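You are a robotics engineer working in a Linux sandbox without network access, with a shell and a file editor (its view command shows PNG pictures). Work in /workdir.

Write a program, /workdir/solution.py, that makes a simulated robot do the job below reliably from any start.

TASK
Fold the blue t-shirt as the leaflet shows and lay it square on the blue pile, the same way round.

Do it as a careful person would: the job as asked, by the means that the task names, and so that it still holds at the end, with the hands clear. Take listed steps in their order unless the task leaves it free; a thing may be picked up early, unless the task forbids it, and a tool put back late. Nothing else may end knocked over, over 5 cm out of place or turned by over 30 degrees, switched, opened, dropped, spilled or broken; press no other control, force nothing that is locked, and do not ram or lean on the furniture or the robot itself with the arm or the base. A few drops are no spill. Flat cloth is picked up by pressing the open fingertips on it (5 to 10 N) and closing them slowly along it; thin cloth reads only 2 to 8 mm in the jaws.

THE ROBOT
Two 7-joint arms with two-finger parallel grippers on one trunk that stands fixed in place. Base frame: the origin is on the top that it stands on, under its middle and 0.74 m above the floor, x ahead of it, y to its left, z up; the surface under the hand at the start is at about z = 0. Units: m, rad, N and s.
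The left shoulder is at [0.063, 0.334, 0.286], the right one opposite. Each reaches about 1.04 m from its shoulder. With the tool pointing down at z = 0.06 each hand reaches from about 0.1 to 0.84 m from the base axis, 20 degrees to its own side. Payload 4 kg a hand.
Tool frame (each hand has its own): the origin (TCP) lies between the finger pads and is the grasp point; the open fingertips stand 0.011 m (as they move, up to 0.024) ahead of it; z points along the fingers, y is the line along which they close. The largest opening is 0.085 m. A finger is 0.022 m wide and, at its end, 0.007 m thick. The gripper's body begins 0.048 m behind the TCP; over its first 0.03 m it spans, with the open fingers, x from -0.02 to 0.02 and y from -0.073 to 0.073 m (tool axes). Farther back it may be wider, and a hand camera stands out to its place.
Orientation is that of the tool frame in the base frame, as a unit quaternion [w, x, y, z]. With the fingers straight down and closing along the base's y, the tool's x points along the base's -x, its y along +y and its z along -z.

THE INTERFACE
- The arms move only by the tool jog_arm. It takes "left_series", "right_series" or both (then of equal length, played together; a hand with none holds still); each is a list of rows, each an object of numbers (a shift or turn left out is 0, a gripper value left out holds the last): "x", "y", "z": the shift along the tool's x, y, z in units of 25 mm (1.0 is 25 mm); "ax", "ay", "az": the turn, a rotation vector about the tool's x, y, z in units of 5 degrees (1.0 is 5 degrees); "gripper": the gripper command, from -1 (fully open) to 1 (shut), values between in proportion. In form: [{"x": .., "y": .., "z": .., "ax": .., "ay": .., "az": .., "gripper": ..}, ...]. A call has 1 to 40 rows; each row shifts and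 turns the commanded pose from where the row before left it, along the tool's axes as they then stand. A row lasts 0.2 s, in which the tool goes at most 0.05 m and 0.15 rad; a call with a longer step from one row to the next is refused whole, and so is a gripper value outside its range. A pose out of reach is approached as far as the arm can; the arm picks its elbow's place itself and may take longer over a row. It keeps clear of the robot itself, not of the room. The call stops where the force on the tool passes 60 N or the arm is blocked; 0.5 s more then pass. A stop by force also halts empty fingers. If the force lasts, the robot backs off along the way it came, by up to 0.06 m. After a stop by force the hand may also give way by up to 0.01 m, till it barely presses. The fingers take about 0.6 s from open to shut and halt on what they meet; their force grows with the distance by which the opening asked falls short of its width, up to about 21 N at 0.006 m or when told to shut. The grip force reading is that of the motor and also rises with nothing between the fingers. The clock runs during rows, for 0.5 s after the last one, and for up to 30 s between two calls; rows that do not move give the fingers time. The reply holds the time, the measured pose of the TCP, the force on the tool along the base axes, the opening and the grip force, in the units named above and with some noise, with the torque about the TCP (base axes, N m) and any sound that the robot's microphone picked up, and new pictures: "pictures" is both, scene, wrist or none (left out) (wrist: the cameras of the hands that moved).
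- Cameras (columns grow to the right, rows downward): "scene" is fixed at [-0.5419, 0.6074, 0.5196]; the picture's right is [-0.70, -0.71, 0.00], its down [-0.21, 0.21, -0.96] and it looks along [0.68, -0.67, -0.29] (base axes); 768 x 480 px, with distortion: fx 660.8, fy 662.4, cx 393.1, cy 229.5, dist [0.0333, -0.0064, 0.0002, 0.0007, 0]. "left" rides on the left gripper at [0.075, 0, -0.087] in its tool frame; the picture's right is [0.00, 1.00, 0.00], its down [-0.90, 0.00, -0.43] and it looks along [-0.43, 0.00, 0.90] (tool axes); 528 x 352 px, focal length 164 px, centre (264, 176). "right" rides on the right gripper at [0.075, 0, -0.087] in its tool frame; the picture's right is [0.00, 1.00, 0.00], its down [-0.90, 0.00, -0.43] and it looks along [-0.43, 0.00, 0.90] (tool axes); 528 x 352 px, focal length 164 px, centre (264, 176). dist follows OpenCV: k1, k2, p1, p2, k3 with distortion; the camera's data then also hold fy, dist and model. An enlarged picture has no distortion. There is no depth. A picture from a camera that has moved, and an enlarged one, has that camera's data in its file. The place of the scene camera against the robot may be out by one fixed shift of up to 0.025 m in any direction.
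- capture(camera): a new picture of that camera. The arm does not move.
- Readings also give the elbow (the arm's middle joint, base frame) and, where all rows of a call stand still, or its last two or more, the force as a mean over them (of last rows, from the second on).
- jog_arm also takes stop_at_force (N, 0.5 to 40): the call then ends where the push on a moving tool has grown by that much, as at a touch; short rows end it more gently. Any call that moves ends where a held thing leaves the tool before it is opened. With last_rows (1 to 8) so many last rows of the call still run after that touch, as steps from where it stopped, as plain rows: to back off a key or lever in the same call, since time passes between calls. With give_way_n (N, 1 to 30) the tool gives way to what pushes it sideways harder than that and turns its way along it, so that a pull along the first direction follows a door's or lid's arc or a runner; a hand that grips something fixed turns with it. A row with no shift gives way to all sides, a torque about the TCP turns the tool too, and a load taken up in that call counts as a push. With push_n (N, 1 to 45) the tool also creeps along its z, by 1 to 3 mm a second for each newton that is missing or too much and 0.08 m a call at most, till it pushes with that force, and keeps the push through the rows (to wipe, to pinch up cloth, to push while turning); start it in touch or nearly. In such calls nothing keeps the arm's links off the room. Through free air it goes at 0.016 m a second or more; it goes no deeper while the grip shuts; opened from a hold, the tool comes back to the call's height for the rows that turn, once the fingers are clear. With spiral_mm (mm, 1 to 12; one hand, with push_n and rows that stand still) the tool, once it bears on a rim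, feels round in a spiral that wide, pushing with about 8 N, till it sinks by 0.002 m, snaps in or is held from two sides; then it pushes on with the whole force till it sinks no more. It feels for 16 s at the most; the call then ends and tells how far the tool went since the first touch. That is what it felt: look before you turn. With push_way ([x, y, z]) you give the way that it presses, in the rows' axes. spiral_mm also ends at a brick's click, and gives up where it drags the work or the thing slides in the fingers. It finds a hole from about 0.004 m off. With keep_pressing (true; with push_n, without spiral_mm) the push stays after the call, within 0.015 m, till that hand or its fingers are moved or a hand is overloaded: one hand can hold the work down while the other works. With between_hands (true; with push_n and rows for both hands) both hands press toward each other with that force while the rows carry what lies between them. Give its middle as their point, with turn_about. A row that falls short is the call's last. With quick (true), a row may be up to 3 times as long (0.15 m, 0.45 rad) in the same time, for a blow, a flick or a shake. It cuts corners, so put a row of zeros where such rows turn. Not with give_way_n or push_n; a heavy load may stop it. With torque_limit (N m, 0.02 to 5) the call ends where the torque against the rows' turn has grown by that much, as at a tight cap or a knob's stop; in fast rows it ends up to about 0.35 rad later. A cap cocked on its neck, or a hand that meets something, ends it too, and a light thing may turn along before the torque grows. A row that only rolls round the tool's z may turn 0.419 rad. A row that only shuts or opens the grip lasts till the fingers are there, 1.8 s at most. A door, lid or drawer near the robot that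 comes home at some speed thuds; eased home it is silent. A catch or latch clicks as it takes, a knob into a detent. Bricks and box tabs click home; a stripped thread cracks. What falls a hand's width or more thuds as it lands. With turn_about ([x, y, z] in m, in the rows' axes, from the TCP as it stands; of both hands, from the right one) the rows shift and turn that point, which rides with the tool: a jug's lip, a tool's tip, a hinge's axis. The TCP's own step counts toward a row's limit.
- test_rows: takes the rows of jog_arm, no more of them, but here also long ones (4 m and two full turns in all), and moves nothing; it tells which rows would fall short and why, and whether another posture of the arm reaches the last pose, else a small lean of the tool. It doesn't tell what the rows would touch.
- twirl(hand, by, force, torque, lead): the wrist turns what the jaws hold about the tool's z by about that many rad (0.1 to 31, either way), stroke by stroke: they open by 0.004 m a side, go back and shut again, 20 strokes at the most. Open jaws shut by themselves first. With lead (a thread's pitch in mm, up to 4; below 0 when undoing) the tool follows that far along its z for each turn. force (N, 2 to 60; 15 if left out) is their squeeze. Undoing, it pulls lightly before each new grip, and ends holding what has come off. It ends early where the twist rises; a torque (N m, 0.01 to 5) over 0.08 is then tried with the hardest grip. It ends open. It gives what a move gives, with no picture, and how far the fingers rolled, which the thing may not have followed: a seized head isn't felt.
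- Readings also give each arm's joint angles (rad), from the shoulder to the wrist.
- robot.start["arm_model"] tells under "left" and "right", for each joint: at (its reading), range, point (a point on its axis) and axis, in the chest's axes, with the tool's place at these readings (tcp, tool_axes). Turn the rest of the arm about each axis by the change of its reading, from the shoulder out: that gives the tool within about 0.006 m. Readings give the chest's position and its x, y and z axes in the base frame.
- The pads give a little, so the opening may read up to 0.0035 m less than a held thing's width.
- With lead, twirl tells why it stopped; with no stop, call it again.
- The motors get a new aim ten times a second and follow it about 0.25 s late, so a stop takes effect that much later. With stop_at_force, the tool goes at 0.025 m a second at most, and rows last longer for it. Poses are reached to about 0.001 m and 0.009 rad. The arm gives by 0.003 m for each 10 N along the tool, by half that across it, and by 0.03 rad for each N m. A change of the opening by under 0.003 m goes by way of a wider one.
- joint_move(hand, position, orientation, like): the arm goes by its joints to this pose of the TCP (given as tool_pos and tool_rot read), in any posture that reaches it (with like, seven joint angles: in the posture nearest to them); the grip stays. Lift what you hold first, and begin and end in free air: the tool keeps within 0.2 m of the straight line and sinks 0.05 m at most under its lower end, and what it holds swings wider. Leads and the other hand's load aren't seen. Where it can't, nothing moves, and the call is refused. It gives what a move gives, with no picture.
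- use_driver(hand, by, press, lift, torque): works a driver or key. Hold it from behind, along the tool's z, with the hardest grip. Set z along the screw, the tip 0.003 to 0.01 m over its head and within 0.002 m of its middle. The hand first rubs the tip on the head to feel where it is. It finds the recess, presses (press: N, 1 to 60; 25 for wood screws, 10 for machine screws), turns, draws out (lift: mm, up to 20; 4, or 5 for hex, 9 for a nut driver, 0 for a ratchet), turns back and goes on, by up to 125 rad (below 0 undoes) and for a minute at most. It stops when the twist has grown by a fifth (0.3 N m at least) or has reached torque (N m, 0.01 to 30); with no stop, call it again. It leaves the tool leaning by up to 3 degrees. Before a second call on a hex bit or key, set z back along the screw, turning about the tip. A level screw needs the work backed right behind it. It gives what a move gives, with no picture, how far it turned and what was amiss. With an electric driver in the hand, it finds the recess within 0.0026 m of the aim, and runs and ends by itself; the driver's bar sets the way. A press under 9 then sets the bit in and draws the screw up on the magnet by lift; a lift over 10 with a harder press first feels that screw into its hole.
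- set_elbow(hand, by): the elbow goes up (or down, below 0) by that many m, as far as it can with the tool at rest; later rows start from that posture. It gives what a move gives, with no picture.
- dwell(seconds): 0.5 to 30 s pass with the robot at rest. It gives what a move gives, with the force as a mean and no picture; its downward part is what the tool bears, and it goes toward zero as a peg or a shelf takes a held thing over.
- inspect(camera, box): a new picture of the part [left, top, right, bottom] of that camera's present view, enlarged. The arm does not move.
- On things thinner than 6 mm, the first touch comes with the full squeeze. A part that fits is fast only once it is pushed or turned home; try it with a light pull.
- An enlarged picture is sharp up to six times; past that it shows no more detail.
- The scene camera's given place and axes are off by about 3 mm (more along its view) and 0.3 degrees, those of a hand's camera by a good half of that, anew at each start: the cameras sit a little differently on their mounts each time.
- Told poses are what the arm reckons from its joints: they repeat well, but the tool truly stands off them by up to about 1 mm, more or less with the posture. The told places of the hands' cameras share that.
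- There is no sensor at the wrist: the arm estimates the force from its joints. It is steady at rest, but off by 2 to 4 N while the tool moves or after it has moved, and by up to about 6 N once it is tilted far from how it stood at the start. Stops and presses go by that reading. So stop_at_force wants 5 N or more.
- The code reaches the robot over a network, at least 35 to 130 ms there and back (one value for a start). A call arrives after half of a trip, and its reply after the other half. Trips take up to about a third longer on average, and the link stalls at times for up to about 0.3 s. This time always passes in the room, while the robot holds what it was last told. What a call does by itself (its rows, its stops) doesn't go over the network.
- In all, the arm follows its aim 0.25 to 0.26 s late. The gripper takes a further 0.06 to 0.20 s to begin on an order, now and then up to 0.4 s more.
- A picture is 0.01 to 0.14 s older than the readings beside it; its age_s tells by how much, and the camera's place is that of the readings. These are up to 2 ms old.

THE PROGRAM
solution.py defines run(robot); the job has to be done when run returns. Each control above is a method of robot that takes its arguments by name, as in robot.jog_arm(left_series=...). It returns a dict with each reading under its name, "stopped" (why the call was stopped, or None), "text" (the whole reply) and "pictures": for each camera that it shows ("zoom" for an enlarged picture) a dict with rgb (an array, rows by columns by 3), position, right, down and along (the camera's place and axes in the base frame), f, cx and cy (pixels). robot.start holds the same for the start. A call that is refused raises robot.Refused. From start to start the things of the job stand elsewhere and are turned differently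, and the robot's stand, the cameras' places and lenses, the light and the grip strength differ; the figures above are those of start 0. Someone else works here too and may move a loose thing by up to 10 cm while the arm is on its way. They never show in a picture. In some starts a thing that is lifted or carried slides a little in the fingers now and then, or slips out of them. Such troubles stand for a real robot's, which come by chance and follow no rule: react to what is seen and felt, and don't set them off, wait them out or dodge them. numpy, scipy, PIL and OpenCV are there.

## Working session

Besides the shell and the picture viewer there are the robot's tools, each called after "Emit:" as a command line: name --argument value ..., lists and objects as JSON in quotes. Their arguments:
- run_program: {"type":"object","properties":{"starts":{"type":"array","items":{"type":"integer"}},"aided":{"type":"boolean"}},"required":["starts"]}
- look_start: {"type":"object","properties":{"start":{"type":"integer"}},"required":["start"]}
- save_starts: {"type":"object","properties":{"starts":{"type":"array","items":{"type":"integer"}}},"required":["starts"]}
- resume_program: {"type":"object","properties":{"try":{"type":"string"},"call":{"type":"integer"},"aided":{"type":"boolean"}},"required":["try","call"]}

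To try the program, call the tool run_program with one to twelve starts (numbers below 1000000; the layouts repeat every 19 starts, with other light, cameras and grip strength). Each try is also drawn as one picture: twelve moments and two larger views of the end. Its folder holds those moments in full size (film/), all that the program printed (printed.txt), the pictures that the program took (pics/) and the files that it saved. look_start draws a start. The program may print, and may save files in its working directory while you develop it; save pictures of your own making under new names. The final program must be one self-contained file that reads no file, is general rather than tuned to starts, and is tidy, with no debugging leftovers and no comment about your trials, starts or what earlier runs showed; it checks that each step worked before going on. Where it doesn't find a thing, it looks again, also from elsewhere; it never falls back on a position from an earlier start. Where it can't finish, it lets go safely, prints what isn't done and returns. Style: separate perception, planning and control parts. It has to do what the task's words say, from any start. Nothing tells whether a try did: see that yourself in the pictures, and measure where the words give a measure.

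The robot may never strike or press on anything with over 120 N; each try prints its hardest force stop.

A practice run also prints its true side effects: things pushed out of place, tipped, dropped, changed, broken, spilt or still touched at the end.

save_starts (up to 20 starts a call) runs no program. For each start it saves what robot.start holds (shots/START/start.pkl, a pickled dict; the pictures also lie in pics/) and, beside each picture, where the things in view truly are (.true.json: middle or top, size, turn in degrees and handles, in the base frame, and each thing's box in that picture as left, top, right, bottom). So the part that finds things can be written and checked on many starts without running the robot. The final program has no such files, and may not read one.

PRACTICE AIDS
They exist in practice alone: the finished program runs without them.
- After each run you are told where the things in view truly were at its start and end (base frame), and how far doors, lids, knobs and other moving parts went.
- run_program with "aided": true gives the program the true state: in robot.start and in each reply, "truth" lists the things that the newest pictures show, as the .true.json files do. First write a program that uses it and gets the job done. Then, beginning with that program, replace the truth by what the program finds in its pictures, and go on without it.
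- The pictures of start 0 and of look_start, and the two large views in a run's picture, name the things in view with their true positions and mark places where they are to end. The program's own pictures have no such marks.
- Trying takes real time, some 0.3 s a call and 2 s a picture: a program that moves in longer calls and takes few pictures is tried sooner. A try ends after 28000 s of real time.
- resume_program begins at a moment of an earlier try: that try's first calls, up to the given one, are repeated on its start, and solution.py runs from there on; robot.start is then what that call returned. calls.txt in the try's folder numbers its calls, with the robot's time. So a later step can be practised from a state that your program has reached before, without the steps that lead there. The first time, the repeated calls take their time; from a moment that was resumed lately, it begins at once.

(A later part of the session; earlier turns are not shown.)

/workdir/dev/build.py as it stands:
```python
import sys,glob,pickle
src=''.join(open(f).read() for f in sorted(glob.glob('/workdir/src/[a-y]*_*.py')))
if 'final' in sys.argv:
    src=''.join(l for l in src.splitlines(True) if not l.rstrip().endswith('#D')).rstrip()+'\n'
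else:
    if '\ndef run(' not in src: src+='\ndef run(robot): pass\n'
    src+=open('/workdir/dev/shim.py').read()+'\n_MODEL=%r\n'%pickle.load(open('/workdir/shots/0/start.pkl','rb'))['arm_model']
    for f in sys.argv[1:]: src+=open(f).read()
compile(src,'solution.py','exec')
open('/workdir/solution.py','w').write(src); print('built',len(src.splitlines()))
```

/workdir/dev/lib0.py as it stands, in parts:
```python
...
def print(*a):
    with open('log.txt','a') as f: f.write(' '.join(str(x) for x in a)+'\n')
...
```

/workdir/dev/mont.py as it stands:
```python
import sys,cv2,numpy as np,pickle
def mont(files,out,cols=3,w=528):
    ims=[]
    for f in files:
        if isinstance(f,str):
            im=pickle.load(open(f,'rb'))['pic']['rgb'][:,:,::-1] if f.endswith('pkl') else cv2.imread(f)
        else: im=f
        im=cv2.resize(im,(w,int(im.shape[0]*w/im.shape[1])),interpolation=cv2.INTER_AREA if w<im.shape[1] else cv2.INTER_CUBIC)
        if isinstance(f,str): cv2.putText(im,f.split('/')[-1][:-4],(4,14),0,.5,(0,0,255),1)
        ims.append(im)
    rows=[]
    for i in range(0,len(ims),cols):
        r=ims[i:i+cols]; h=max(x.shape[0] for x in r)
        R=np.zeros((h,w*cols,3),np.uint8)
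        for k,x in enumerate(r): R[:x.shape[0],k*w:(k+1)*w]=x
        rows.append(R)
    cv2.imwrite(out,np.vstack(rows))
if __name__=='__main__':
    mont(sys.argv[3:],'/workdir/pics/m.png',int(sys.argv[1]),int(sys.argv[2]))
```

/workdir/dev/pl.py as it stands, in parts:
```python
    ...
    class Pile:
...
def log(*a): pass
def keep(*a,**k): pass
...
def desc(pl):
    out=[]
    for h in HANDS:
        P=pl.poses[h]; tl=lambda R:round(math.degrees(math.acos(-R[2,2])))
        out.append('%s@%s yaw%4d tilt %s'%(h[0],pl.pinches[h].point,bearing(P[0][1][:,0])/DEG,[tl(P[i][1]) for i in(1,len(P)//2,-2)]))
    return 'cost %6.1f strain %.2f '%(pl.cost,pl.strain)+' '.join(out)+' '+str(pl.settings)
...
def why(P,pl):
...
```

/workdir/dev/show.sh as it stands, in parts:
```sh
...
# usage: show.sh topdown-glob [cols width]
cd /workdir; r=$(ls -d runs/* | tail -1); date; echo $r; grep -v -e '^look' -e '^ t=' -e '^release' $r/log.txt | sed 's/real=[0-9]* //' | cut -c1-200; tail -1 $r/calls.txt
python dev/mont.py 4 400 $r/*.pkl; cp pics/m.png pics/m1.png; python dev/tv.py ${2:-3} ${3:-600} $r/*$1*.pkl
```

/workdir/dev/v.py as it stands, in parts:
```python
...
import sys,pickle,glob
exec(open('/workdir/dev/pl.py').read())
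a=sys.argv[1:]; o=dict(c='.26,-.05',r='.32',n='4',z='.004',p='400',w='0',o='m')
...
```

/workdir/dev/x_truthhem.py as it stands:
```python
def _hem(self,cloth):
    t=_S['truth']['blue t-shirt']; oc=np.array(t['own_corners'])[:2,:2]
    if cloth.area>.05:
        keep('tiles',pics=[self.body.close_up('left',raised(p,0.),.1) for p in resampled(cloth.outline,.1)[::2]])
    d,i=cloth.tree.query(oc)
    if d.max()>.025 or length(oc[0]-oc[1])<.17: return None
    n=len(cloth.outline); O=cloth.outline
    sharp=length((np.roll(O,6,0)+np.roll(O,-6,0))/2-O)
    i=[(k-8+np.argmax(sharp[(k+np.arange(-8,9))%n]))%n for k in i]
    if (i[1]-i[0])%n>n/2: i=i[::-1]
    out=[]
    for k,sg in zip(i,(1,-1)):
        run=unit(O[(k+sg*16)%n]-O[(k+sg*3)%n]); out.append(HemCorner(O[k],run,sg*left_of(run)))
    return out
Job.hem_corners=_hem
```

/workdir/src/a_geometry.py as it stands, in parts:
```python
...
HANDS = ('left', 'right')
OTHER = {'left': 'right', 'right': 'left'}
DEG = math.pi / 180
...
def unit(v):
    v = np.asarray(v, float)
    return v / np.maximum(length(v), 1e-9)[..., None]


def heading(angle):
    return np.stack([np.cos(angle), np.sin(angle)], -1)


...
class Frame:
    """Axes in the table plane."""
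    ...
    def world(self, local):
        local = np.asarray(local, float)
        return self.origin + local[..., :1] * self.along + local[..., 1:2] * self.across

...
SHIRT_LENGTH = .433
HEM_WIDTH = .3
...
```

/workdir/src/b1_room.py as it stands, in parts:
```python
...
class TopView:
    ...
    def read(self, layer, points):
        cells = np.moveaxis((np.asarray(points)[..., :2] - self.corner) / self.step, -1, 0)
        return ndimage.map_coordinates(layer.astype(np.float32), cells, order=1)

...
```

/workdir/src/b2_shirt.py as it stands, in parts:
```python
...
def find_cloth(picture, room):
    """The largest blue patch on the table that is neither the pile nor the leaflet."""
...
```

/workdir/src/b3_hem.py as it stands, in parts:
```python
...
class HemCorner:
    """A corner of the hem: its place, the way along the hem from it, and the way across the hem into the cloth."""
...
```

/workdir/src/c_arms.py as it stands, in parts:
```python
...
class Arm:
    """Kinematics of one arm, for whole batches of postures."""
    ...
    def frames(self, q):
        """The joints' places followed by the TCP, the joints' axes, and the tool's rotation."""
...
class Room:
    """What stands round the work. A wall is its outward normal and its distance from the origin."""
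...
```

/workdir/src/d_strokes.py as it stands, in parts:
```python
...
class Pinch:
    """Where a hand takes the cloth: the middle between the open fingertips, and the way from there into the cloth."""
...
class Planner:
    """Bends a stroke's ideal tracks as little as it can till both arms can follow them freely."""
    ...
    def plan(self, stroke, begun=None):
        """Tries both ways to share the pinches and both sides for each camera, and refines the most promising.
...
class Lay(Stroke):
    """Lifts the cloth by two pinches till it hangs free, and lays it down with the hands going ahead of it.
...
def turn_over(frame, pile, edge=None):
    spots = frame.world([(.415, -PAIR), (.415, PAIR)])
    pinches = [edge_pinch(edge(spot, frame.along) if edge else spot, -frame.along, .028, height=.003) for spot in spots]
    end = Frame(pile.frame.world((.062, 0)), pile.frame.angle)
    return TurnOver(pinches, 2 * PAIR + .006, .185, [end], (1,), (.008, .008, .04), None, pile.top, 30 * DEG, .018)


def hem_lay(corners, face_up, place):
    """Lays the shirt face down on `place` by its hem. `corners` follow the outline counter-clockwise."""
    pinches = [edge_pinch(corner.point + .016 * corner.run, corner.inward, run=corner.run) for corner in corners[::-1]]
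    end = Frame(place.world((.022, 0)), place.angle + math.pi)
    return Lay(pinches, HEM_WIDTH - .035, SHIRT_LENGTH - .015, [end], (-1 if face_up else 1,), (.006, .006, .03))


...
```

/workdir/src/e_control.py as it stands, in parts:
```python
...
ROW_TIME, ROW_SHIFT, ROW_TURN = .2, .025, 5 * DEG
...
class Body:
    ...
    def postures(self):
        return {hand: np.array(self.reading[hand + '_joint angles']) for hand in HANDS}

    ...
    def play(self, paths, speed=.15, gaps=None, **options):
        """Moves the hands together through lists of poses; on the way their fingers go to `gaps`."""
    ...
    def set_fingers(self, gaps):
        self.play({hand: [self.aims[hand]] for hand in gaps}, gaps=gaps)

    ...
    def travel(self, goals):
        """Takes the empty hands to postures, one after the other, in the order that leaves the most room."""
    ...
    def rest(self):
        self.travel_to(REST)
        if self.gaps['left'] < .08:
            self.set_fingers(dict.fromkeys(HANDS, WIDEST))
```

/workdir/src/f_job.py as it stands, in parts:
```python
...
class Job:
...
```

View /workdir/pics/m.png

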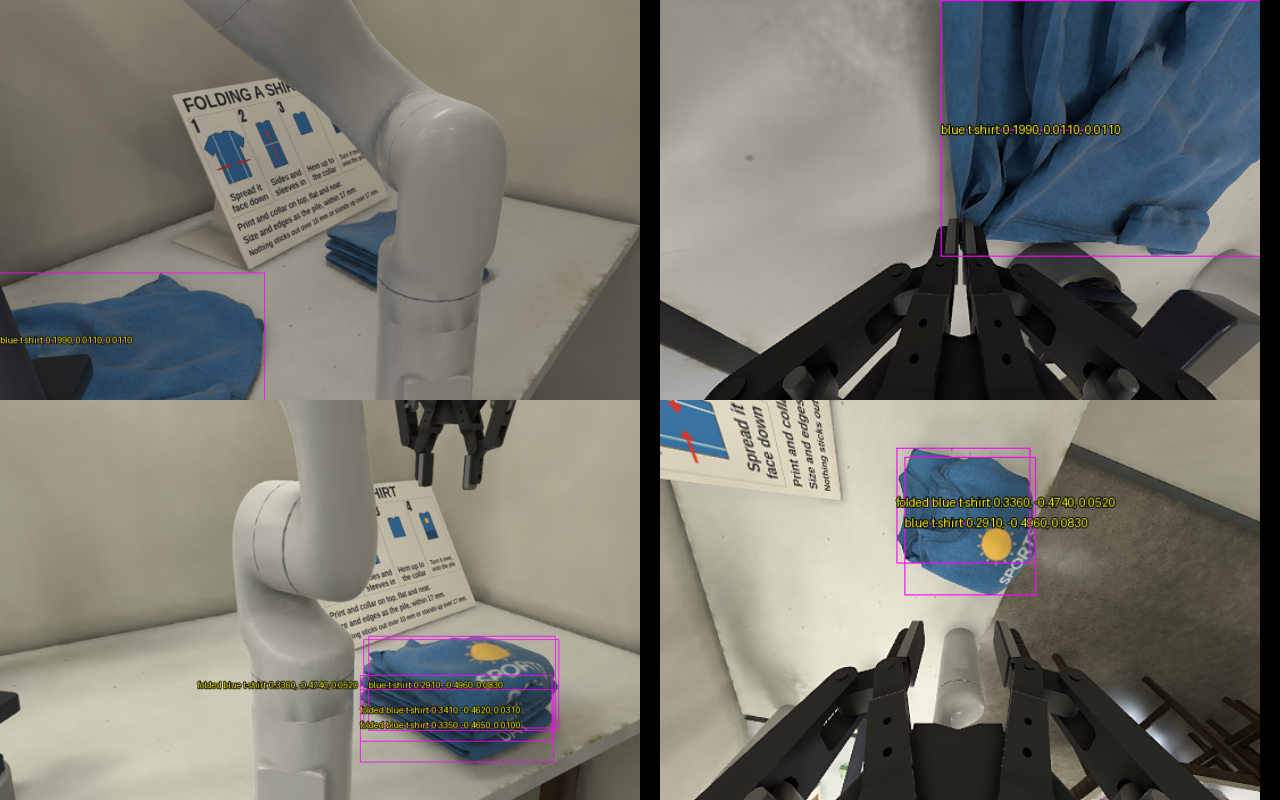

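```bash
cd /workdir; cat >> dev/pl.py <<'EOF'
def load(f): return pickle.load(open(glob.glob('/workdir/runs/'+f)[0],'rb'))
def from_run(d):
    s=int(d.split('start')[-1])%19; st=pickle.load(open(f'/workdir/shots/{s}/start.pkl','rb'))
    arms={h:Arm(st['arm_model'][h],st['chest position'],st['chest axes']) for h in HANDS}
    w,l,p,pl,size,top=load(d+'/*room.pkl')['state']
    room=Room(w,Frame(*l),Pile(Frame(*p),size,top))
    return Planner(arms,room),Frame(*pl)
EOF
cat > dev/t7.py <<'EOF'
exec(open('/workdir/dev/pl.py').read())
P,place=from_run('022_start20'); print(P.room.walls,place)
d=load('022_start20/011_look.pkl'); cloth=find_cloth(d['pic'],P.room)
_S=dict(truth=d['truth']); exec(open('/workdir/dev/x_truthhem.py').read().replace('cloth.area>.05','False'))
c=_hem(None,cloth); pl=P.plan(hem_lay(c,False,place)); print(desc(pl),why(P,pl))
a=P.arms['left']; q=pl.postures['left']; J=a.frames(q)[0]
n,o=P.room.walls[0]
for k in range(len(q)): print(k,q[k].round(2),J[k,3],'gap %.3f'%(o-J[k,3,:2]@n),J[k,7])
EOF
python dev/t7.py; grep PLAN runs/022_start20/log.txt
```

```text
[(array([0.703, 0.711]), np.float64(0.45787321828944216)), (array([ 0.711, -0.703]), np.float64(1.0189625128295499))] Frame(origin=array([0.156, 0.199]), angle=np.float64(5.1121608187274195))
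cost    4.1 strain 0.08 l@[0.233 0.213] yaw-173 tilt [11, 10, 3] r@[0.036 0.127] yaw  42 tilt [0, 3, 15] [ 0.164  0.179 -0.014  1.     0.019 -0.006] l:wall020@20 l:q4 0.08@1 l:far0.982@12 r:trunk18@18
0 [ 0.51  0.37  0.11  2.37 -0.22  0.6   2.82] [0.195 0.26  0.678] gap 0.135 [0.249 0.213 0.086]
1 [ 0.46  0.56  0.02  2.45 -0.33  0.32  2.91] [0.263 0.236 0.642] gap 0.105 [0.237 0.213 0.027]
2 [ 0.58  0.14  0.19  2.4  -0.18  0.71  2.72] [0.112 0.302 0.702] gap 0.164 [0.241 0.216 0.138]
3 [ 0.62 -0.16  0.19  2.21 -0.07  1.09  2.5 ] [0.008 0.374 0.701] gap 0.186 [0.245 0.22  0.249]
4 [ 0.61 -0.31  0.14  1.94 -0.03  1.42  2.37] [-0.041  0.407  0.687] gap 0.197 [0.249 0.223 0.36 ]
5 [ 0.62 -0.22  0.05  1.53 -0.02  1.65  2.2 ] [-0.011  0.387  0.697] gap 0.190 [0.283 0.18  0.472]
6 [ 0.64 -0.1   0.    1.44 -0.02  1.62  2.14] [0.028 0.36  0.704] gap 0.182 [0.311 0.135 0.472]
7 [ 0.67  0.01 -0.03  1.33 -0.01  1.62  2.08] [0.067 0.331 0.707] gap 0.175 [0.338 0.09  0.472]
8 [ 0.71  0.13 -0.06  1.21  0.01  1.63  2.02] [0.104 0.3   0.703] gap 0.172 [0.362 0.047 0.472]
9 [ 0.75  0.24 -0.07  1.06  0.03  1.65  1.98] [0.137 0.266 0.694] gap 0.172 [0.383 0.004 0.472]
10 [ 0.79  0.36 -0.07  0.9   0.05  1.7   1.94] [0.168 0.229 0.68 ] gap 0.177 [ 0.401 -0.038  0.472]
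11 [ 0.83  0.49 -0.07  0.69  0.06  1.78  1.91] [0.197 0.187 0.657] gap 0.186 [ 0.417 -0.08   0.472]
12 [ 0.88  0.66 -0.06  0.39  0.07  1.92  1.9 ] [0.228 0.135 0.619] gap 0.201 [ 0.432 -0.121  0.472]
13 [ 0.88  0.66 -0.06  0.38  0.07  1.92  1.9 ] [0.229 0.135 0.618] gap 0.201 [ 0.432 -0.121  0.472]
14 [ 0.81  0.44 -0.09  1.03  0.05  1.52  1.9 ] [0.188 0.204 0.666] gap 0.181 [ 0.413 -0.075  0.391]
15 [ 0.74  0.32 -0.09  1.43  0.03  1.28  1.96] [0.162 0.245 0.685] gap 0.170 [ 0.388 -0.014  0.32 ]
16 [ 0.67  0.26 -0.09  1.76  0.    1.05  2.04] [0.148 0.268 0.693] gap 0.163 [0.363 0.047 0.249]
17 [ 0.59  0.26 -0.07  2.03 -0.02  0.82  2.14] [0.152 0.276 0.693] gap 0.155 [0.338 0.109 0.178]
18 [ 0.49  0.33 -0.05  2.26 -0.03  0.55  2.28] [0.182 0.272 0.684] gap 0.137 [0.313 0.17  0.107]
19 [ 0.34  0.5  -0.04  2.45 -0.02  0.23  2.43] [0.253 0.267 0.654] gap 0.090 [0.287 0.231 0.036]
20 [ 0.33  0.26 -0.05  2.36 -0.02  0.56  2.43] [0.163 0.301 0.693] gap 0.130 [0.29  0.231 0.111]
[8 t47 r146] PLAN Shake cost 4.7 strain 0.03 [0.0, 1.0, 1.0] [0.282, -0.232, 0.201, -1.0, 0.017, 0.002] [[0, 5, 21], [0, 14, 26]]
[19 t77 r415] PLAN Shake cost 1.9 strain 0.03 [0.0, 1.0, 1.0] [0.304, -0.228, 0.252, -1.0, 0.003, 0.0] [[0, 0, 19], [0, 13, 23]]
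[34 t100 r625] PLAN Lay cost 3.1 strain 0.07 [0.0, 1.0, 0.0] [0.164, 0.18, -2.202, -1.0, 0.0, -0.002] [[0, 12, 3], [0, 3, 14]]
[58 t157 r1044] PLAN Lay cost 4.0 strain 0.06 [1.0, 0.0, 1.0] [0.164, 0.18, -0.014, 1.0, 0.004, 0.002] [[11, 10, 3], [0, 4, 14]]
```

```bash
cd /workdir; tail -9 runs/022_start27/log.txt | cut -c1-420; echo; tail -6 runs/022_start26/log.txt | cut -c1-400; echo; tail -5 runs/022_start24/log.txt | cut -c1-200;  echo; tail -7 runs/022_start34/log.txt | cut -c1-200; grep -h PLAN runs/022_start47/log.txt
```

```text
[50 t132 r959]   . jog l [-0.034, -0.226, 0.045] F[2, 2, -2] g50.6 r [0.415, -0.307, 0.048] F[-1, -1, 0] g49.9
[51 t134 r964]   . jog l [-0.044, -0.236, 0.118] F[1, 0, -2] g50.6 r [0.413, -0.322, 0.12] F[1, -1, 0] g49.9
[51 t134 r964] travel ['right', 'left', 'left'] gap 0.018
[52 t139 r967]   . joi l [-0.044, -0.236, 0.118] F[2, 1, -3] g50.6 r [0.34, -0.52, 0.449] F[-2, -1, 0] g49.9
[52 t139 r968] REFUSED joint_move it found no way there; nothing moved
[52 t139 r968] REFUSED joint_move it found no way there; nothing moved
[52 t139 r968] REFUSED joint_move it found no way there; nothing moved
[52 t139 r968] CRASH ing(hand, posture) ~ File "solution.py", line 1052, in swing ~ self.swing(hand, (self.postures()[hand] + posture) / 2, splits - 1) ~ File "solution.py", line 1052, in swing ~ self.swing(hand, (self.postures()[hand] + posture) / 2, splits - 1) ~ File "solution.py", line 1051, in swing ~ raise Trouble(f'the {hand} arm cannot get there: {refusal}') from refusal ~ <run_path>.Trouble: the left arm can
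[52 t139 r968] END

[145 t327 r1828]   . jog l [0.27, -0.007, 0.027] F[0, 1, 3] g33.5 r [0.403, -0.069, 0.028] F[0, -1, 3] g33.5
[146 t329 r1850]   . jog l [0.27, -0.007, 0.028] F[0, 0, 4] g2.5 r [0.402, -0.069, 0.028] F[0, 0, 4] g1.5
[147 t336 r1960]   . jog l [0.066, -0.492, 0.295] F[1, -1, 2] g2.5 r [0.093, -0.641, 0.305] F[-1, -1, -2] g1.5
[147 t336 r1960]    | left hand out of reach, approached as far as the arm can: row 26 (row 26: the arm would meet the other arm; short by 0.012 m and 0.017 rad)
[147 t336 r1960] CRASH solution.py", line 1230, in do ~ self.fold(frame) ~ File "solution.py", line 1257, in fold ~ self.perform(turn_over(frame, self.room.pile, cloth.edge), cloth) ~ File "solution.py", line 1179, in perform ~ self.body.play({hand: plan.poses[hand][2:-1] for hand in HANDS}, stroke.speed) ~ File "solution.py", line 1038, in play ~ raise Trouble(self.reading['stopped'] or 'a hand f
[147 t336 r1960] END

[96 t253 r1509] fit 287 [0.228, 0.179] [0.002, 0.006, 0.013, 0.031]
[96 t253 r1510] PLAN Fold cost 2.4 strain 0.10 [1.0, 0.0, 1.0] [] [[4, 11, 22], [4, 15, 28]]
[96 t253 r1510] travel ['right', 'right', 'left'] gap -0.01
[96 t253 r1510] CRASH  1230, in do ~ self.fold(frame) ~ File "solution.py", line 1250, in fold ~ self.perform(side_fold(frame, side, cloth.edge), cloth) ~ File "solution.py", line 1178, in perform ~ s
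[96 t253 r1510] END

[48 t132 r925]   . jog l [0.529, 0.013, 0.038] F[-3, 0, 0] g1.7 r [0.296, 0.138, 0.035] F[0, 2, 1] g1.9
[49 t132 r927] KEEP 10 held open 0.8 top 0.039
[50 t134 r947]   . jog l [0.53, 0.014, 0.038] F[-1, 0, -1] g50.4 r [0.297, 0.138, 0.036] F[-2, 1, 0] g49.9
[51 t136 r962]   . jog l [0.523, 0.016, 0.112] F[0, 1, 0] g50.4 r [0.298, 0.151, 0.108] F[0, 0, 0] g49.9
[51 t136 r962] travel ['right', 'right', 'left'] gap -0.013
[51 t136 r962] CRASH ~ File "solution.py", line 1132, in look ~ self.body.rest() ~ File "solution.py", line 1081, in rest ~ self.travel_to(REST) ~ File "solution.py", line 1077, in travel_to ~ self.tr
[51 t136 r962] END
[8 t47 r123] PLAN Shake cost 1.9 strain 0.02 [0.0, 0.0, 1.0] [0.171, -0.258, -0.168, -1.0, 0.002, -0.003] [[0, 1, 20], [3, 10, 20]]
[20 t78 r401] PLAN Shake cost 2.7 strain 0.02 [0.0, 0.0, 1.0] [0.179, -0.256, -0.184, -1.0, 0.0, -0.001] [[0, 0, 19], [3, 10, 20]]
[36 t100 r618] PLAN Lay cost 131.9 strain 1.73 [0.0, 1.0, 1.0] [0.25, 0.122, -2.209, -1.0, -0.007, 0.025] [[0, 22, 6], [15, 18, 28]]
```

```bash
cd /workdir; python dev/v.py -c shirt -r .28 -n 3 -p 560 runs/022_start24/0{11,16,21}_look.pkl runs/022_start30/0{11,16,25}_look.pkl
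```

```text
(no output)
```

View /workdir/pics/m.png

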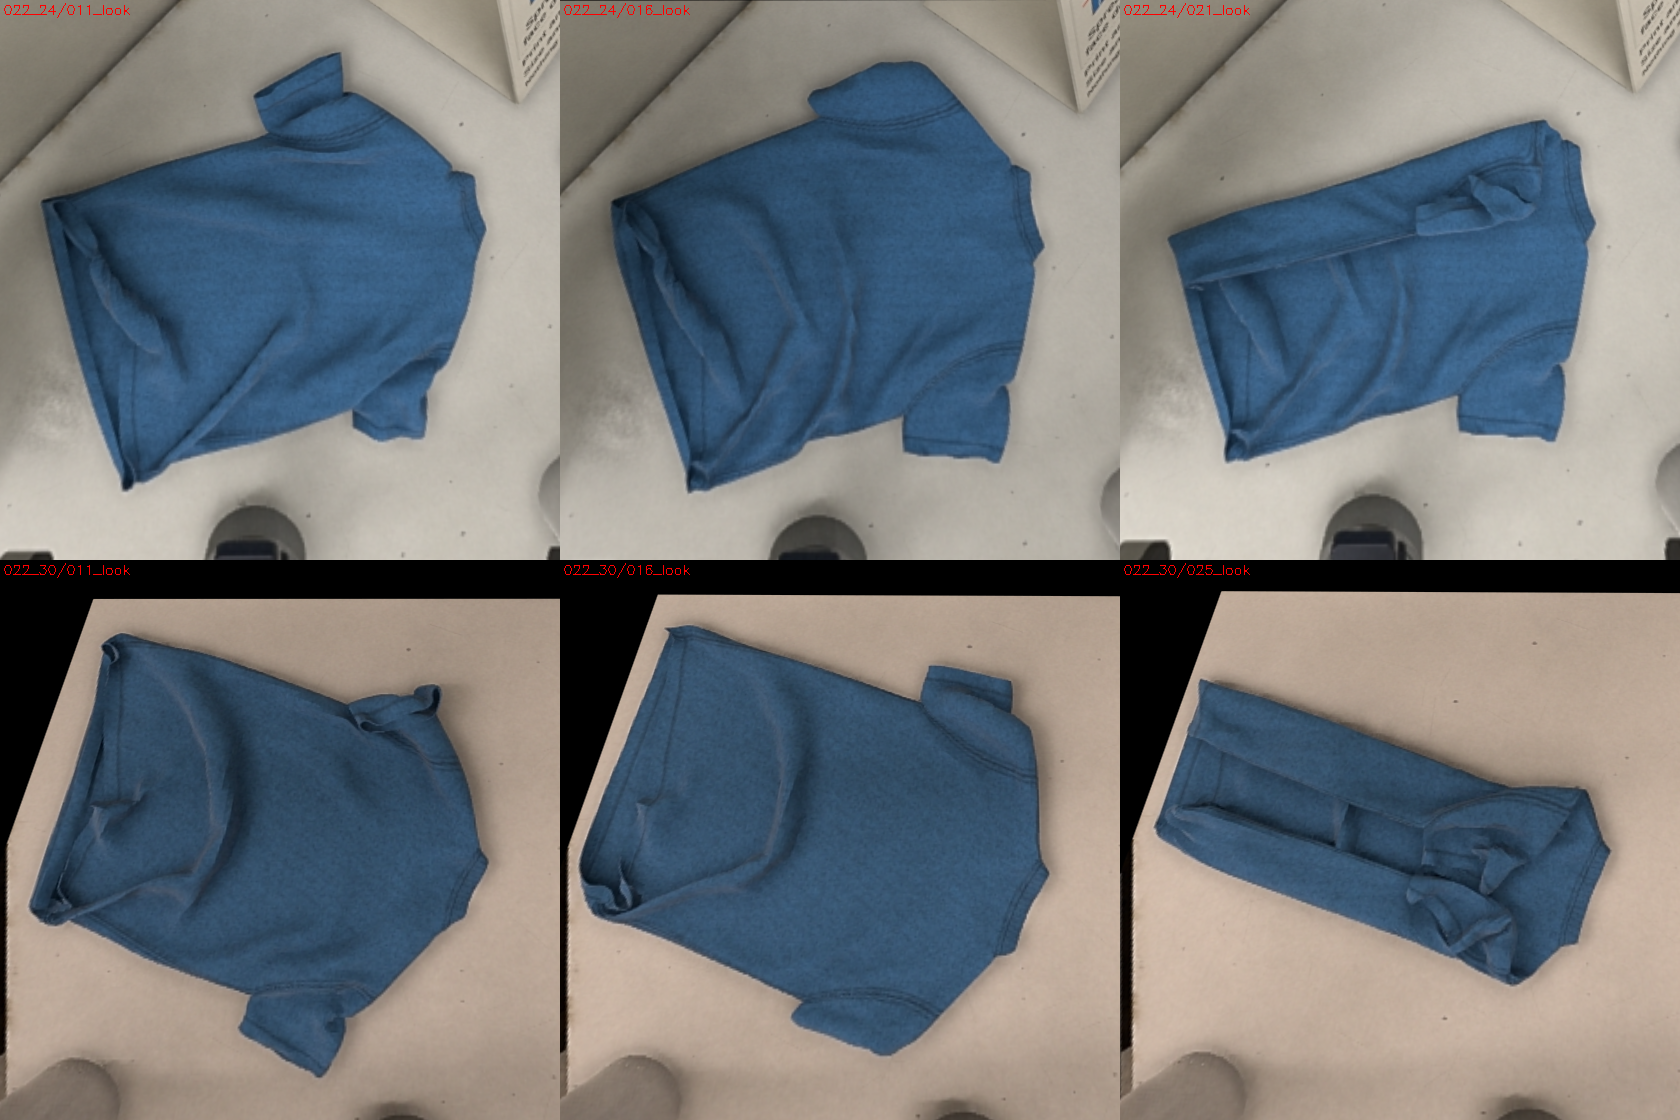

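```bash
cd /workdir; cat > dev/mk_dry.py <<'EOF'
exec(open('/workdir/dev/pl.py').read())
R={}
for s in (20,26,30,35,47,34):
    w,l,p,pl,size,top=load(f'022_start{s}/*room.pkl')['state']
    R[s]=([(n.tolist(),float(o)) for n,o in w],*[(a.tolist(),float(b)) for a,b in (l,p,pl)],size.tolist(),float(top))
open('/workdir/dev/x_dry.py','w').write('_R=%r\n'%R+'''
def experiment(robot):
    job=Job(robot); b=job.body; w,l,p,pl,size,top=_R[START]; F=lambda f:Frame(np.array(f[0]),f[1])
    job.room.walls=[(np.array(n),o) for n,o in w]; job.room.leaflet=F(l); job.room.pile=Pile(F(p),np.array(size),top); place=F(pl)
    b.rest(); b.set_fingers(dict(left=0.,right=0.))
    c=[HemCorner(place.world((0,sg*.15)),-sg*place.across,place.along) for sg in (1,-1)]
    if START==20:
        pin=[Pinch(np.array([.036,.127]),heading(-48*DEG),run=heading(42*DEG)),Pinch(np.array([.233,.213]),heading(-83*DEG),run=heading(-173*DEG))]
        lay=Lay(pin,HEM_WIDTH-.035,SHIRT_LENGTH-.015,[Frame(place.world((.022,0)),place.angle+math.pi)],(1,),(.006,.006,.03))
    else: lay=hem_lay(c,False,place)
    rec=[]; probes=[]; rnd=np.random.default_rng(START)
    for st in (lay,turn_over(place,job.room.pile)):
        plan=job.plan(st)
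        try:
            b.travel({h:plan.postures[h][0] for h in HANDS}); n=len(plan.poses['left']); k=0
            while True:
                q=b.postures(); rec.append((type(st).__name__,k,q,{h:plan.postures[h][k] for h in HANDS},b.reading['clock']))
                log('dev',k,*[(q[h]-plan.postures[h][k]).round(2) for h in HANDS])
                if k in (0,12,18):
                    for h in HANDS:
                        for _ in range(4):
                            d=unit(unit(b.aims[OTHER[h]][0]-b.aims[h][0])*.7+np.array([-.7,0,0])+rnd.normal(0,.6,3))*.005
                            r=dict(zip('xyz',(d@b.aims[h][1]/ROW_SHIFT).tolist()))
                            rep=robot.r.test_rows(**{h+'_series':[r]*40}); probes.append((h,q,d,{a:v for a,v in rep.items() if a not in('pictures','truth')}))
                if k>=n-1: break
                k2=min(k+3,n-1); b.play({h:plan.poses[h][k+1:k2+1] for h in HANDS},.22); k=k2
        except Trouble as e:
            log('TROUBLE',e); rec.append(('stop',k,b.postures(),None,b.reading['clock']))
        keep('dry',rec=rec,probes=probes)
        b.rest()
''')
EOF
python dev/mk_dry.py; python dev/build.py dev/x_dry.py
```

```text
built 1347
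```

Emit:
run_program --starts '[20,26,30,47]' --aided true

```text
start 20: the program ran to its end; ended at 59 s after 37 calls; force stops 0; side effects: none; picture: runs/023_start20/film.png
truly, at the start (base frame, m): blue t-shirt middle [0.19, -0.152, 0.026], its own corners (two of the hem, then the upper outer ends) [[0.204, -0.139, 0.001], [0.137, -0.144, 0.001], [0.095, -0.148, 0.005], [0.285, -0.125, 0.001]], the middle of its top edge [0.087, -0.102, 0.001], 24% lying open; folded blue t-shirt middle [0.406, -0.399, 0.052], turned -58.0 degrees; folded blue t-shirt middle [0.42, -0.4, 0.031], turned -57.0 degrees; folded blue t-shirt middle [0.41, -0.397, 0.01], turned -60.0 degrees; leaflet middle [0.637, -0.228, 0.133], turned -44.0 degrees
truly, at the end (base frame, m): blue t-shirt middle [0.19, -0.152, 0.026], its own corners (two of the hem, then the upper outer ends) [[0.204, -0.139, 0.001], [0.137, -0.144, 0.001], [0.095, -0.148, 0.005], [0.285, -0.125, 0.001]], the middle of its top edge [0.087, -0.102, 0.001], 24% lying open

start 26: the program ran to its end; ended at 111 s after 79 calls; force stops 0; side effects: none; picture: runs/023_start26/film.png
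truly, at the start (base frame, m): blue t-shirt middle [0.242, -0.038, 0.026], its own corners (two of the hem, then the upper outer ends) [[0.26, -0.043, 0.001], [0.22, 0.011, 0.001], [0.195, 0.044, 0.005], [0.315, -0.105, 0.001]], the middle of its top edge [0.23, 0.076, 0.001], 24% lying open; leaflet middle [0.466, -0.44, 0.133], turned -97.0 degrees; folded blue t-shirt middle [0.132, -0.539, 0.052], turned -75.0 degrees
truly, at the end (base frame, m): blue t-shirt middle [0.245, -0.039, 0.022], its own corners (two of the hem, then the upper outer ends) [[0.262, -0.04, 0.001], [0.22, 0.011, 0.001], [0.195, 0.044, 0.006], [0.316, -0.106, 0.001]], the middle of its top edge [0.231, 0.075, 0.002], 25% lying open; leaflet middle [0.466, -0.44, 0.133], turned -97.0 degrees; folded blue t-shirt middle [0.132, -0.539, 0.052], turned -75.0 degrees

start 30: the program ran to its end; ended at 0 s after 0 calls; force stops 0; side effects: none; picture: runs/023_start30/film.png
truly, at the start (base frame, m): blue t-shirt middle [0.193, -0.165, 0.026], its own corners (two of the hem, then the upper outer ends) [[0.21, -0.173, 0.001], [0.183, -0.112, 0.001], [0.165, -0.074, 0.005], [0.251, -0.245, 0.001]], the middle of its top edge [0.206, -0.05, 0.001], 24% lying open; leaflet middle [0.387, -0.605, 0.133], turned -89.0 degrees
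truly, at the end (base frame, m): blue t-shirt middle [0.193, -0.165, 0.026], its own corners (two of the hem, then the upper outer ends) [[0.21, -0.173, 0.001], [0.183, -0.112, 0.001], [0.165, -0.074, 0.005], [0.251, -0.245, 0.001]], the middle of its top edge [0.206, -0.05, 0.001], 24% lying open; leaflet middle [0.387, -0.605, 0.133], turned -89.0 degrees

start 47: the program ran to its end; ended at 107 s after 78 calls; force stops 0; side effects: none; picture: runs/023_start47/film.png
truly, at the start (base frame, m): blue t-shirt middle [0.121, -0.162, 0.026], its own corners (two of the hem, then the upper outer ends) [[0.137, -0.152, 0.001], [0.071, -0.144, 0.001], [0.029, -0.139, 0.005], [0.22, -0.154, 0.001]], the middle of its top edge [0.029, -0.092, 0.001], 24% lying open; folded blue t-shirt middle [0.455, -0.523, 0.052], turned -60.0 degrees; folded blue t-shirt middle [0.467, -0.524, 0.031], turned -58.0 degrees; folded blue t-shirt middle [0.458, -0.521, 0.01], turned -61.0 degrees; leaflet middle [0.597, -0.17, 0.133], turned -36.0 degrees
truly, at the end (base frame, m): blue t-shirt middle [0.121, -0.163, 0.023], its own corners (two of the hem, then the upper outer ends) [[0.137, -0.152, 0.001], [0.07, -0.144, 0.001], [0.028, -0.139, 0.005], [0.22, -0.154, 0.001]], the middle of its top edge [0.027, -0.091, 0.002], 24% lying open; folded blue t-shirt middle [0.455, -0.523, 0.052], turned -60.0 degrees; folded blue t-shirt middle [0.467, -0.524, 0.031], turned -58.0 degrees
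```

```bash
cd /workdir; for s in 20 26 30 47; do echo == $s; grep -vE "\]   \. " runs/023_start$s/log.txt | sed 's/-0\.0,/0,/g; s/ 0\.0,/ 0,/g; s/, / /g' | cut -c1-170; done; python - <<'EOF'
import pickle
d=pickle.load(open('/workdir/runs/023_start26/002_dry.pkl','rb'))
print(d['probes'][0][3].keys())
for p in d['probes'][:6]: print(p[0],p[3]['text'][:400])
EOF
```

```text
== 20
[0 t0 r0] travel ['left' 'right'] gap 0.026
[3 t22 r39] PLAN Lay cost 4.1 strain 0.08 [1.0 0 1.0] [0.164 0.179 -0.014 1.0 0.023 -0.022] [[11 11 3] [0 2 14]]
[3 t22 r39] travel ['left' 'right' 'right'] gap 0.026
[6 t42 r82] dev 0 [-0.05 0 -0.07 0 0.04 -0.01 -0.05] [-0.02 0 -0.02 0 0.01 0 -0.01]
[7 t45 r95] dev 3 [-0.36 0.01 -0.29 -0.01 -0.06 0.01 0.1] [-0.02 -0.01 -0.04 0.01 0.02 -0.01 -0.02]
[8 t48 r100] dev 6 [-0.33 0.01 -0.28 -0.01 -0.03 0 0.04] [-0.02 -0.01 -0.03 0.01 0.01 -0.01 -0.01]
[9 t50 r107] dev 9 [-0.21 0.03 -0.33 -0.02 0.11 0.01 -0.08] [-0.05 -0.01 -0.05 0.01 0 -0.01 0.01]
[10 t51 r110] dev 12 [-0.07 0.02 -0.3 -0.02 0.22 0.02 -0.05] [0 -0.01 0 0.01 0 0 0.0]
[11 t54 r121] dev 15 [-0.18 0.02 -0.25 -0.01 0.09 0.01 -0.07] [-0.02 0 -0.03 0.01 0 -0.01 -0.01]
[12 t56 r126] dev 18 [-0.21 0.02 -0.25 -0.01 0.16 0 -0.17] [0.01 0 0.01 0 0 0 -0.01]
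[13 t59 r136]    | the left upper arm leant on something up to 48 N
[13 t59 r136]    | hardest press of base trunk or arm so far: 42 N
[13 t59 r136]    | stops so far: 1
[13 t59 r136]    | stopped in row 5 (left hand): the arm was blocked (upper arm on something outside); the commanded pose is now the measured one
[13 t59 r136] TROUBLE stopped in row 5 (left hand): the arm was blocked (upper arm on something outside); the commanded pose is now the measured one
[13 t59 r136] KEEP 1 dry open 0.24 top 0.073
[13 t59 r136] travel ['left' 'right' 'right'] gap -0.012
[13 t59 r136] CRASH ) ~ File "solution.py" line 1347 in experiment ~ b.rest() ~ File "solution.py" line 1081 in rest ~ self.travel_to(REST) ~ File "solution.py" line 1077
[13 t59 r136] END
== 26
[0 t0 r0] travel ['left' 'right'] gap 0.026
[3 t20 r40] PLAN Lay cost 6.7 strain 0.04 [1.0 1.0 1.0] [0.436 0.328 0.001 1.0 0.025 0.019] [[12 10 21] [5 30 4]]
[3 t20 r41] travel ['left' 'left' 'right' 'right'] gap 0.01
[7 t40 r91] dev 0 [0.01 0 0.02 0 -0.02 0 0.02] [0.01 0.01 0.04 -0.02 -0.04 0.02 0.01]
[8 t43 r105] dev 3 [0.04 -0.01 0.05 0 -0.03 0 0.03] [0.0 -0.01 0.01 0.02 -0.01 -0.01 0.0]
[9 t45 r113] dev 6 [0.03 0 0.05 0 -0.03 0 0.02] [0.01 -0.01 0.02 0.02 -0.01 -0.01 0.01]
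[10 t47 r120] dev 9 [0.03 -0.01 0.07 0 -0.04 -0.01 0.02] [0.02 -0.01 0.03 0.01 0 -0.01 0.0]
[11 t50 r126] dev 12 [0.01 -0.01 0.08 0.01 -0.06 -0.01 0.02] [0.03 -0.01 0.02 0.01 0.01 -0.01 -0.01]
[12 t53 r136] dev 15 [0.05 -0.01 0.07 -0.01 -0.04 0 0.03] [0.03 -0.01 0.03 0.01 -0.01 -0.01 0.01]
[13 t56 r144] dev 18 [0.02 -0.01 0.04 0 -0.06 0 0.05] [0.02 -0.01 0.05 0.01 -0.04 -0.02 0.02]
[14 t58 r153] dev 20 [0.03 -0.02 0.05 0 -0.06 0 0.05] [0.01 -0.01 0.06 0.02 -0.05 -0.01 0.01]
[14 t58 r153] KEEP 1 dry open 0.24 top 0.073
[14 t58 r153] travel ['right' 'right' 'left' 'left'] gap 0.026
[19 t74 r192] PLAN TurnOver cost 19.3 strain 0.38 [0.0 0 0.0] [0.201 -0.537 -0.986 1.0 0.132 -0.017] [[11 62 38] [11 2 30]]
[19 t74 r192] travel ['left' 'right' 'right'] gap 0.026
[22 t86 r221] dev 0 [0 0 -0.01 0 0.02 0 -0.03] [0.0 0 0 0 0 0 -0.01]
[23 t89 r247] dev 3 [-0.03 0.01 -0.02 -0.01 -0.03 0.01 0.05] [-0.01 -0.01 -0.01 0.01 0 -0.01 -0.0]
[24 t92 r251] dev 6 [0 0 0 -0.01 -0.1 0.02 0.09] [-0.02 0 -0.02 0 0 0 -0.0]
[25 t94 r259] dev 9 [0.0 -0.02 0.03 -0.01 -0.08 0 0.06] [-0.04 0 -0.03 0 0 0 0.01]
[26 t97 r263] dev 12 [0.0 -0.01 0.08 -0.01 -0.09 0 0.02] [-0.07 0 -0.07 0 0 0 -0.0]
[27 t100 r281] dev 15 [-0.01 -0.02 0.1 0.02 -0.11 -0.01 0.02] [-0.07 -0.03 -0.09 0 0.03 0 -0.04]
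[28 t102 r284] dev 18 [0.0 -0.01 0.07 0 -0.08 0 0.02] [-0.04 -0.03 -0.08 0 0.06 -0.01 -0.07]
[29 t103 r300] dev 20 [0.0 -0.01 0.09 0 -0.1 -0.01 0.02] [-0.03 -0.04 -0.07 0 0.05 -0.01 -0.06]
[29 t103 r300] KEEP 2 dry open 0.25 top 0.061
[29 t103 r300] travel ['right' 'left'] gap 0.026
[31 t111 r320] END
== 30
[0 t0 r0] travel ['left' 'right'] gap -0.011
[0 t0 r0] CRASH xperiment ~ b.rest(); b.set_fingers(dict(left=0.,right=0.)) ~ File "solution.py" line 1081 in rest ~ self.travel_to(REST) ~ File "solution.py" line 1077 i
[0 t0 r0] END
== 47
[0 t0 r0] travel ['left' 'right'] gap 0.026
[3 t22 r40] PLAN Lay cost 2.0 strain 0.01 [1.0 1.0 1.0] [0.247 0.122 0 1.0 0.001 -0.0] [[0 22 14] [0 2 13]]
[3 t22 r40] travel ['left' 'left' 'right' 'right'] gap 0.026
[7 t39 r78] dev 0 [-0.01 0 -0.02 0 0.01 0 -0.0] [0.01 0 0.02 0 -0.02 0 0.02]
[8 t41 r93] dev 3 [-0.02 0 -0.02 0 0 0 -0.0] [0.03 0 0.03 0 -0.01 0 0.0]
[9 t44 r100] dev 6 [-0.03 0 -0.04 0 0.01 0 -0.0] [0.02 0 0.01 0 0 0 -0.01]
[10 t45 r105] dev 9 [-0.02 0.01 -0.04 -0.01 0.02 0.01 -0.01] [-0.01 0 -0.02 0 0 -0.01 -0.01]
[11 t47 r111] dev 12 [0.01 0.01 0.01 -0.03 -0.01 0.02 0.01] [0.02 0 -0.01 0 0 0 -0.03]
[12 t50 r123] dev 15 [0.02 0 0.02 0 -0.01 -0.01 0.01] [-0.01 0.01 -0.02 0 0 0 -0.02]
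[13 t52 r130] dev 18 [0.01 0 0.01 0 -0.02 0 0.01] [-0.01 0 -0.01 0 0.01 0 -0.01]
[14 t54 r142] dev 20 [0.03 0 0.04 0 -0.03 0 0.02] [-0.01 0 -0.01 0 0.01 0 -0.01]
[14 t54 r142] KEEP 1 dry open 0.24 top 0.073
[14 t54 r142] travel ['right' 'right' 'left' 'left'] gap 0.021
[19 t72 r175] PLAN TurnOver cost 14.2 strain 0.17 [0.0 0 0.0] [0.508 -0.489 -0.868 1.0 0.082 -0.105] [[9 62 37] [22 13 30]]
[19 t72 r175] travel ['left' 'right'] gap 0.023
[21 t80 r194] dev 0 [-0.01 0 -0.02 0.01 0.02 -0.01 -0.01] [0.01 0 0.01 0 0 0 -0.0]
[22 t83 r224] dev 3 [-0.01 0 -0.01 -0.01 0.02 0.01 -0.02] [0 0 0.01 0 -0.01 0 0.02]
[23 t85 r229] dev 6 [-0.06 0 -0.09 -0.01 -0.07 0.03 0.09] [0.0 0.01 0.01 0 0 0 0.0]
[24 t87 r233] dev 9 [0.01 -0.03 0.06 -0.01 -0.09 -0.02 0.04] [0 0.01 0 -0.01 0 0.01 0.01]
[25 t89 r238] dev 12 [0.01 -0.01 0.08 -0.04 -0.09 0.01 0.03] [0 0 0 -0.01 0 0.01 0.0]
[26 t92 r247] dev 15 [0.0 0 0.03 -0.01 -0.03 0 0.01] [0 0.01 0.01 0 -0.01 0 0.01]
[27 t94 r250] dev 18 [0.0 -0.01 0.07 -0.01 -0.07 -0.01 0.01] [0.0 0 0.01 0.01 -0.01 -0.01 0.01]
[28 t97 r269] dev 20 [0.0 -0.01 0.04 0 -0.04 -0.01 0.01] [0.0 0 0.01 0 -0.01 0 0.01]
[28 t97 r269] KEEP 2 dry open 0.24 top 0.066
[28 t97 r269] travel ['right' 'left'] gap 0.026
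[30 t107 r290] END
dict_keys(['stopped', 'text', 'every row is in reach'])
left every row is in reach
left every row is in reach
left left hand would fall short: row 32, 33, 34, 35, 36, 37, 38, 39, 40 (row 32: the arm would meet the other arm; short by 0.004 m and 0.0 rad; no clear posture reaches the last pose from here; it does with the tool turned by [-0.122, 0.227, -0.035] rad about the base axes)
left left hand would fall short: row 31, 32, 33, 34, 35, 36, 37, 38, 39, 40 (row 31: the arm would meet the other arm; short by 0.005 m and 0.0 rad; no clear posture reaches the last pose from here; it does with the tool turned by [-0.489, 0.14, -0.105] rad about the base axes)
right right hand would fall short: row 14, 18, 22, 25, 28, 31, 34, 37, 40 (row 14: joint 4 at its end (1 is at the shoulder); short by 0.006 m and 0.0 rad; no clear posture reaches the last pose from here; it does with the tool turned by [0.506, -0.122, 0.017] rad about the base axes)
right every row is in reach
```

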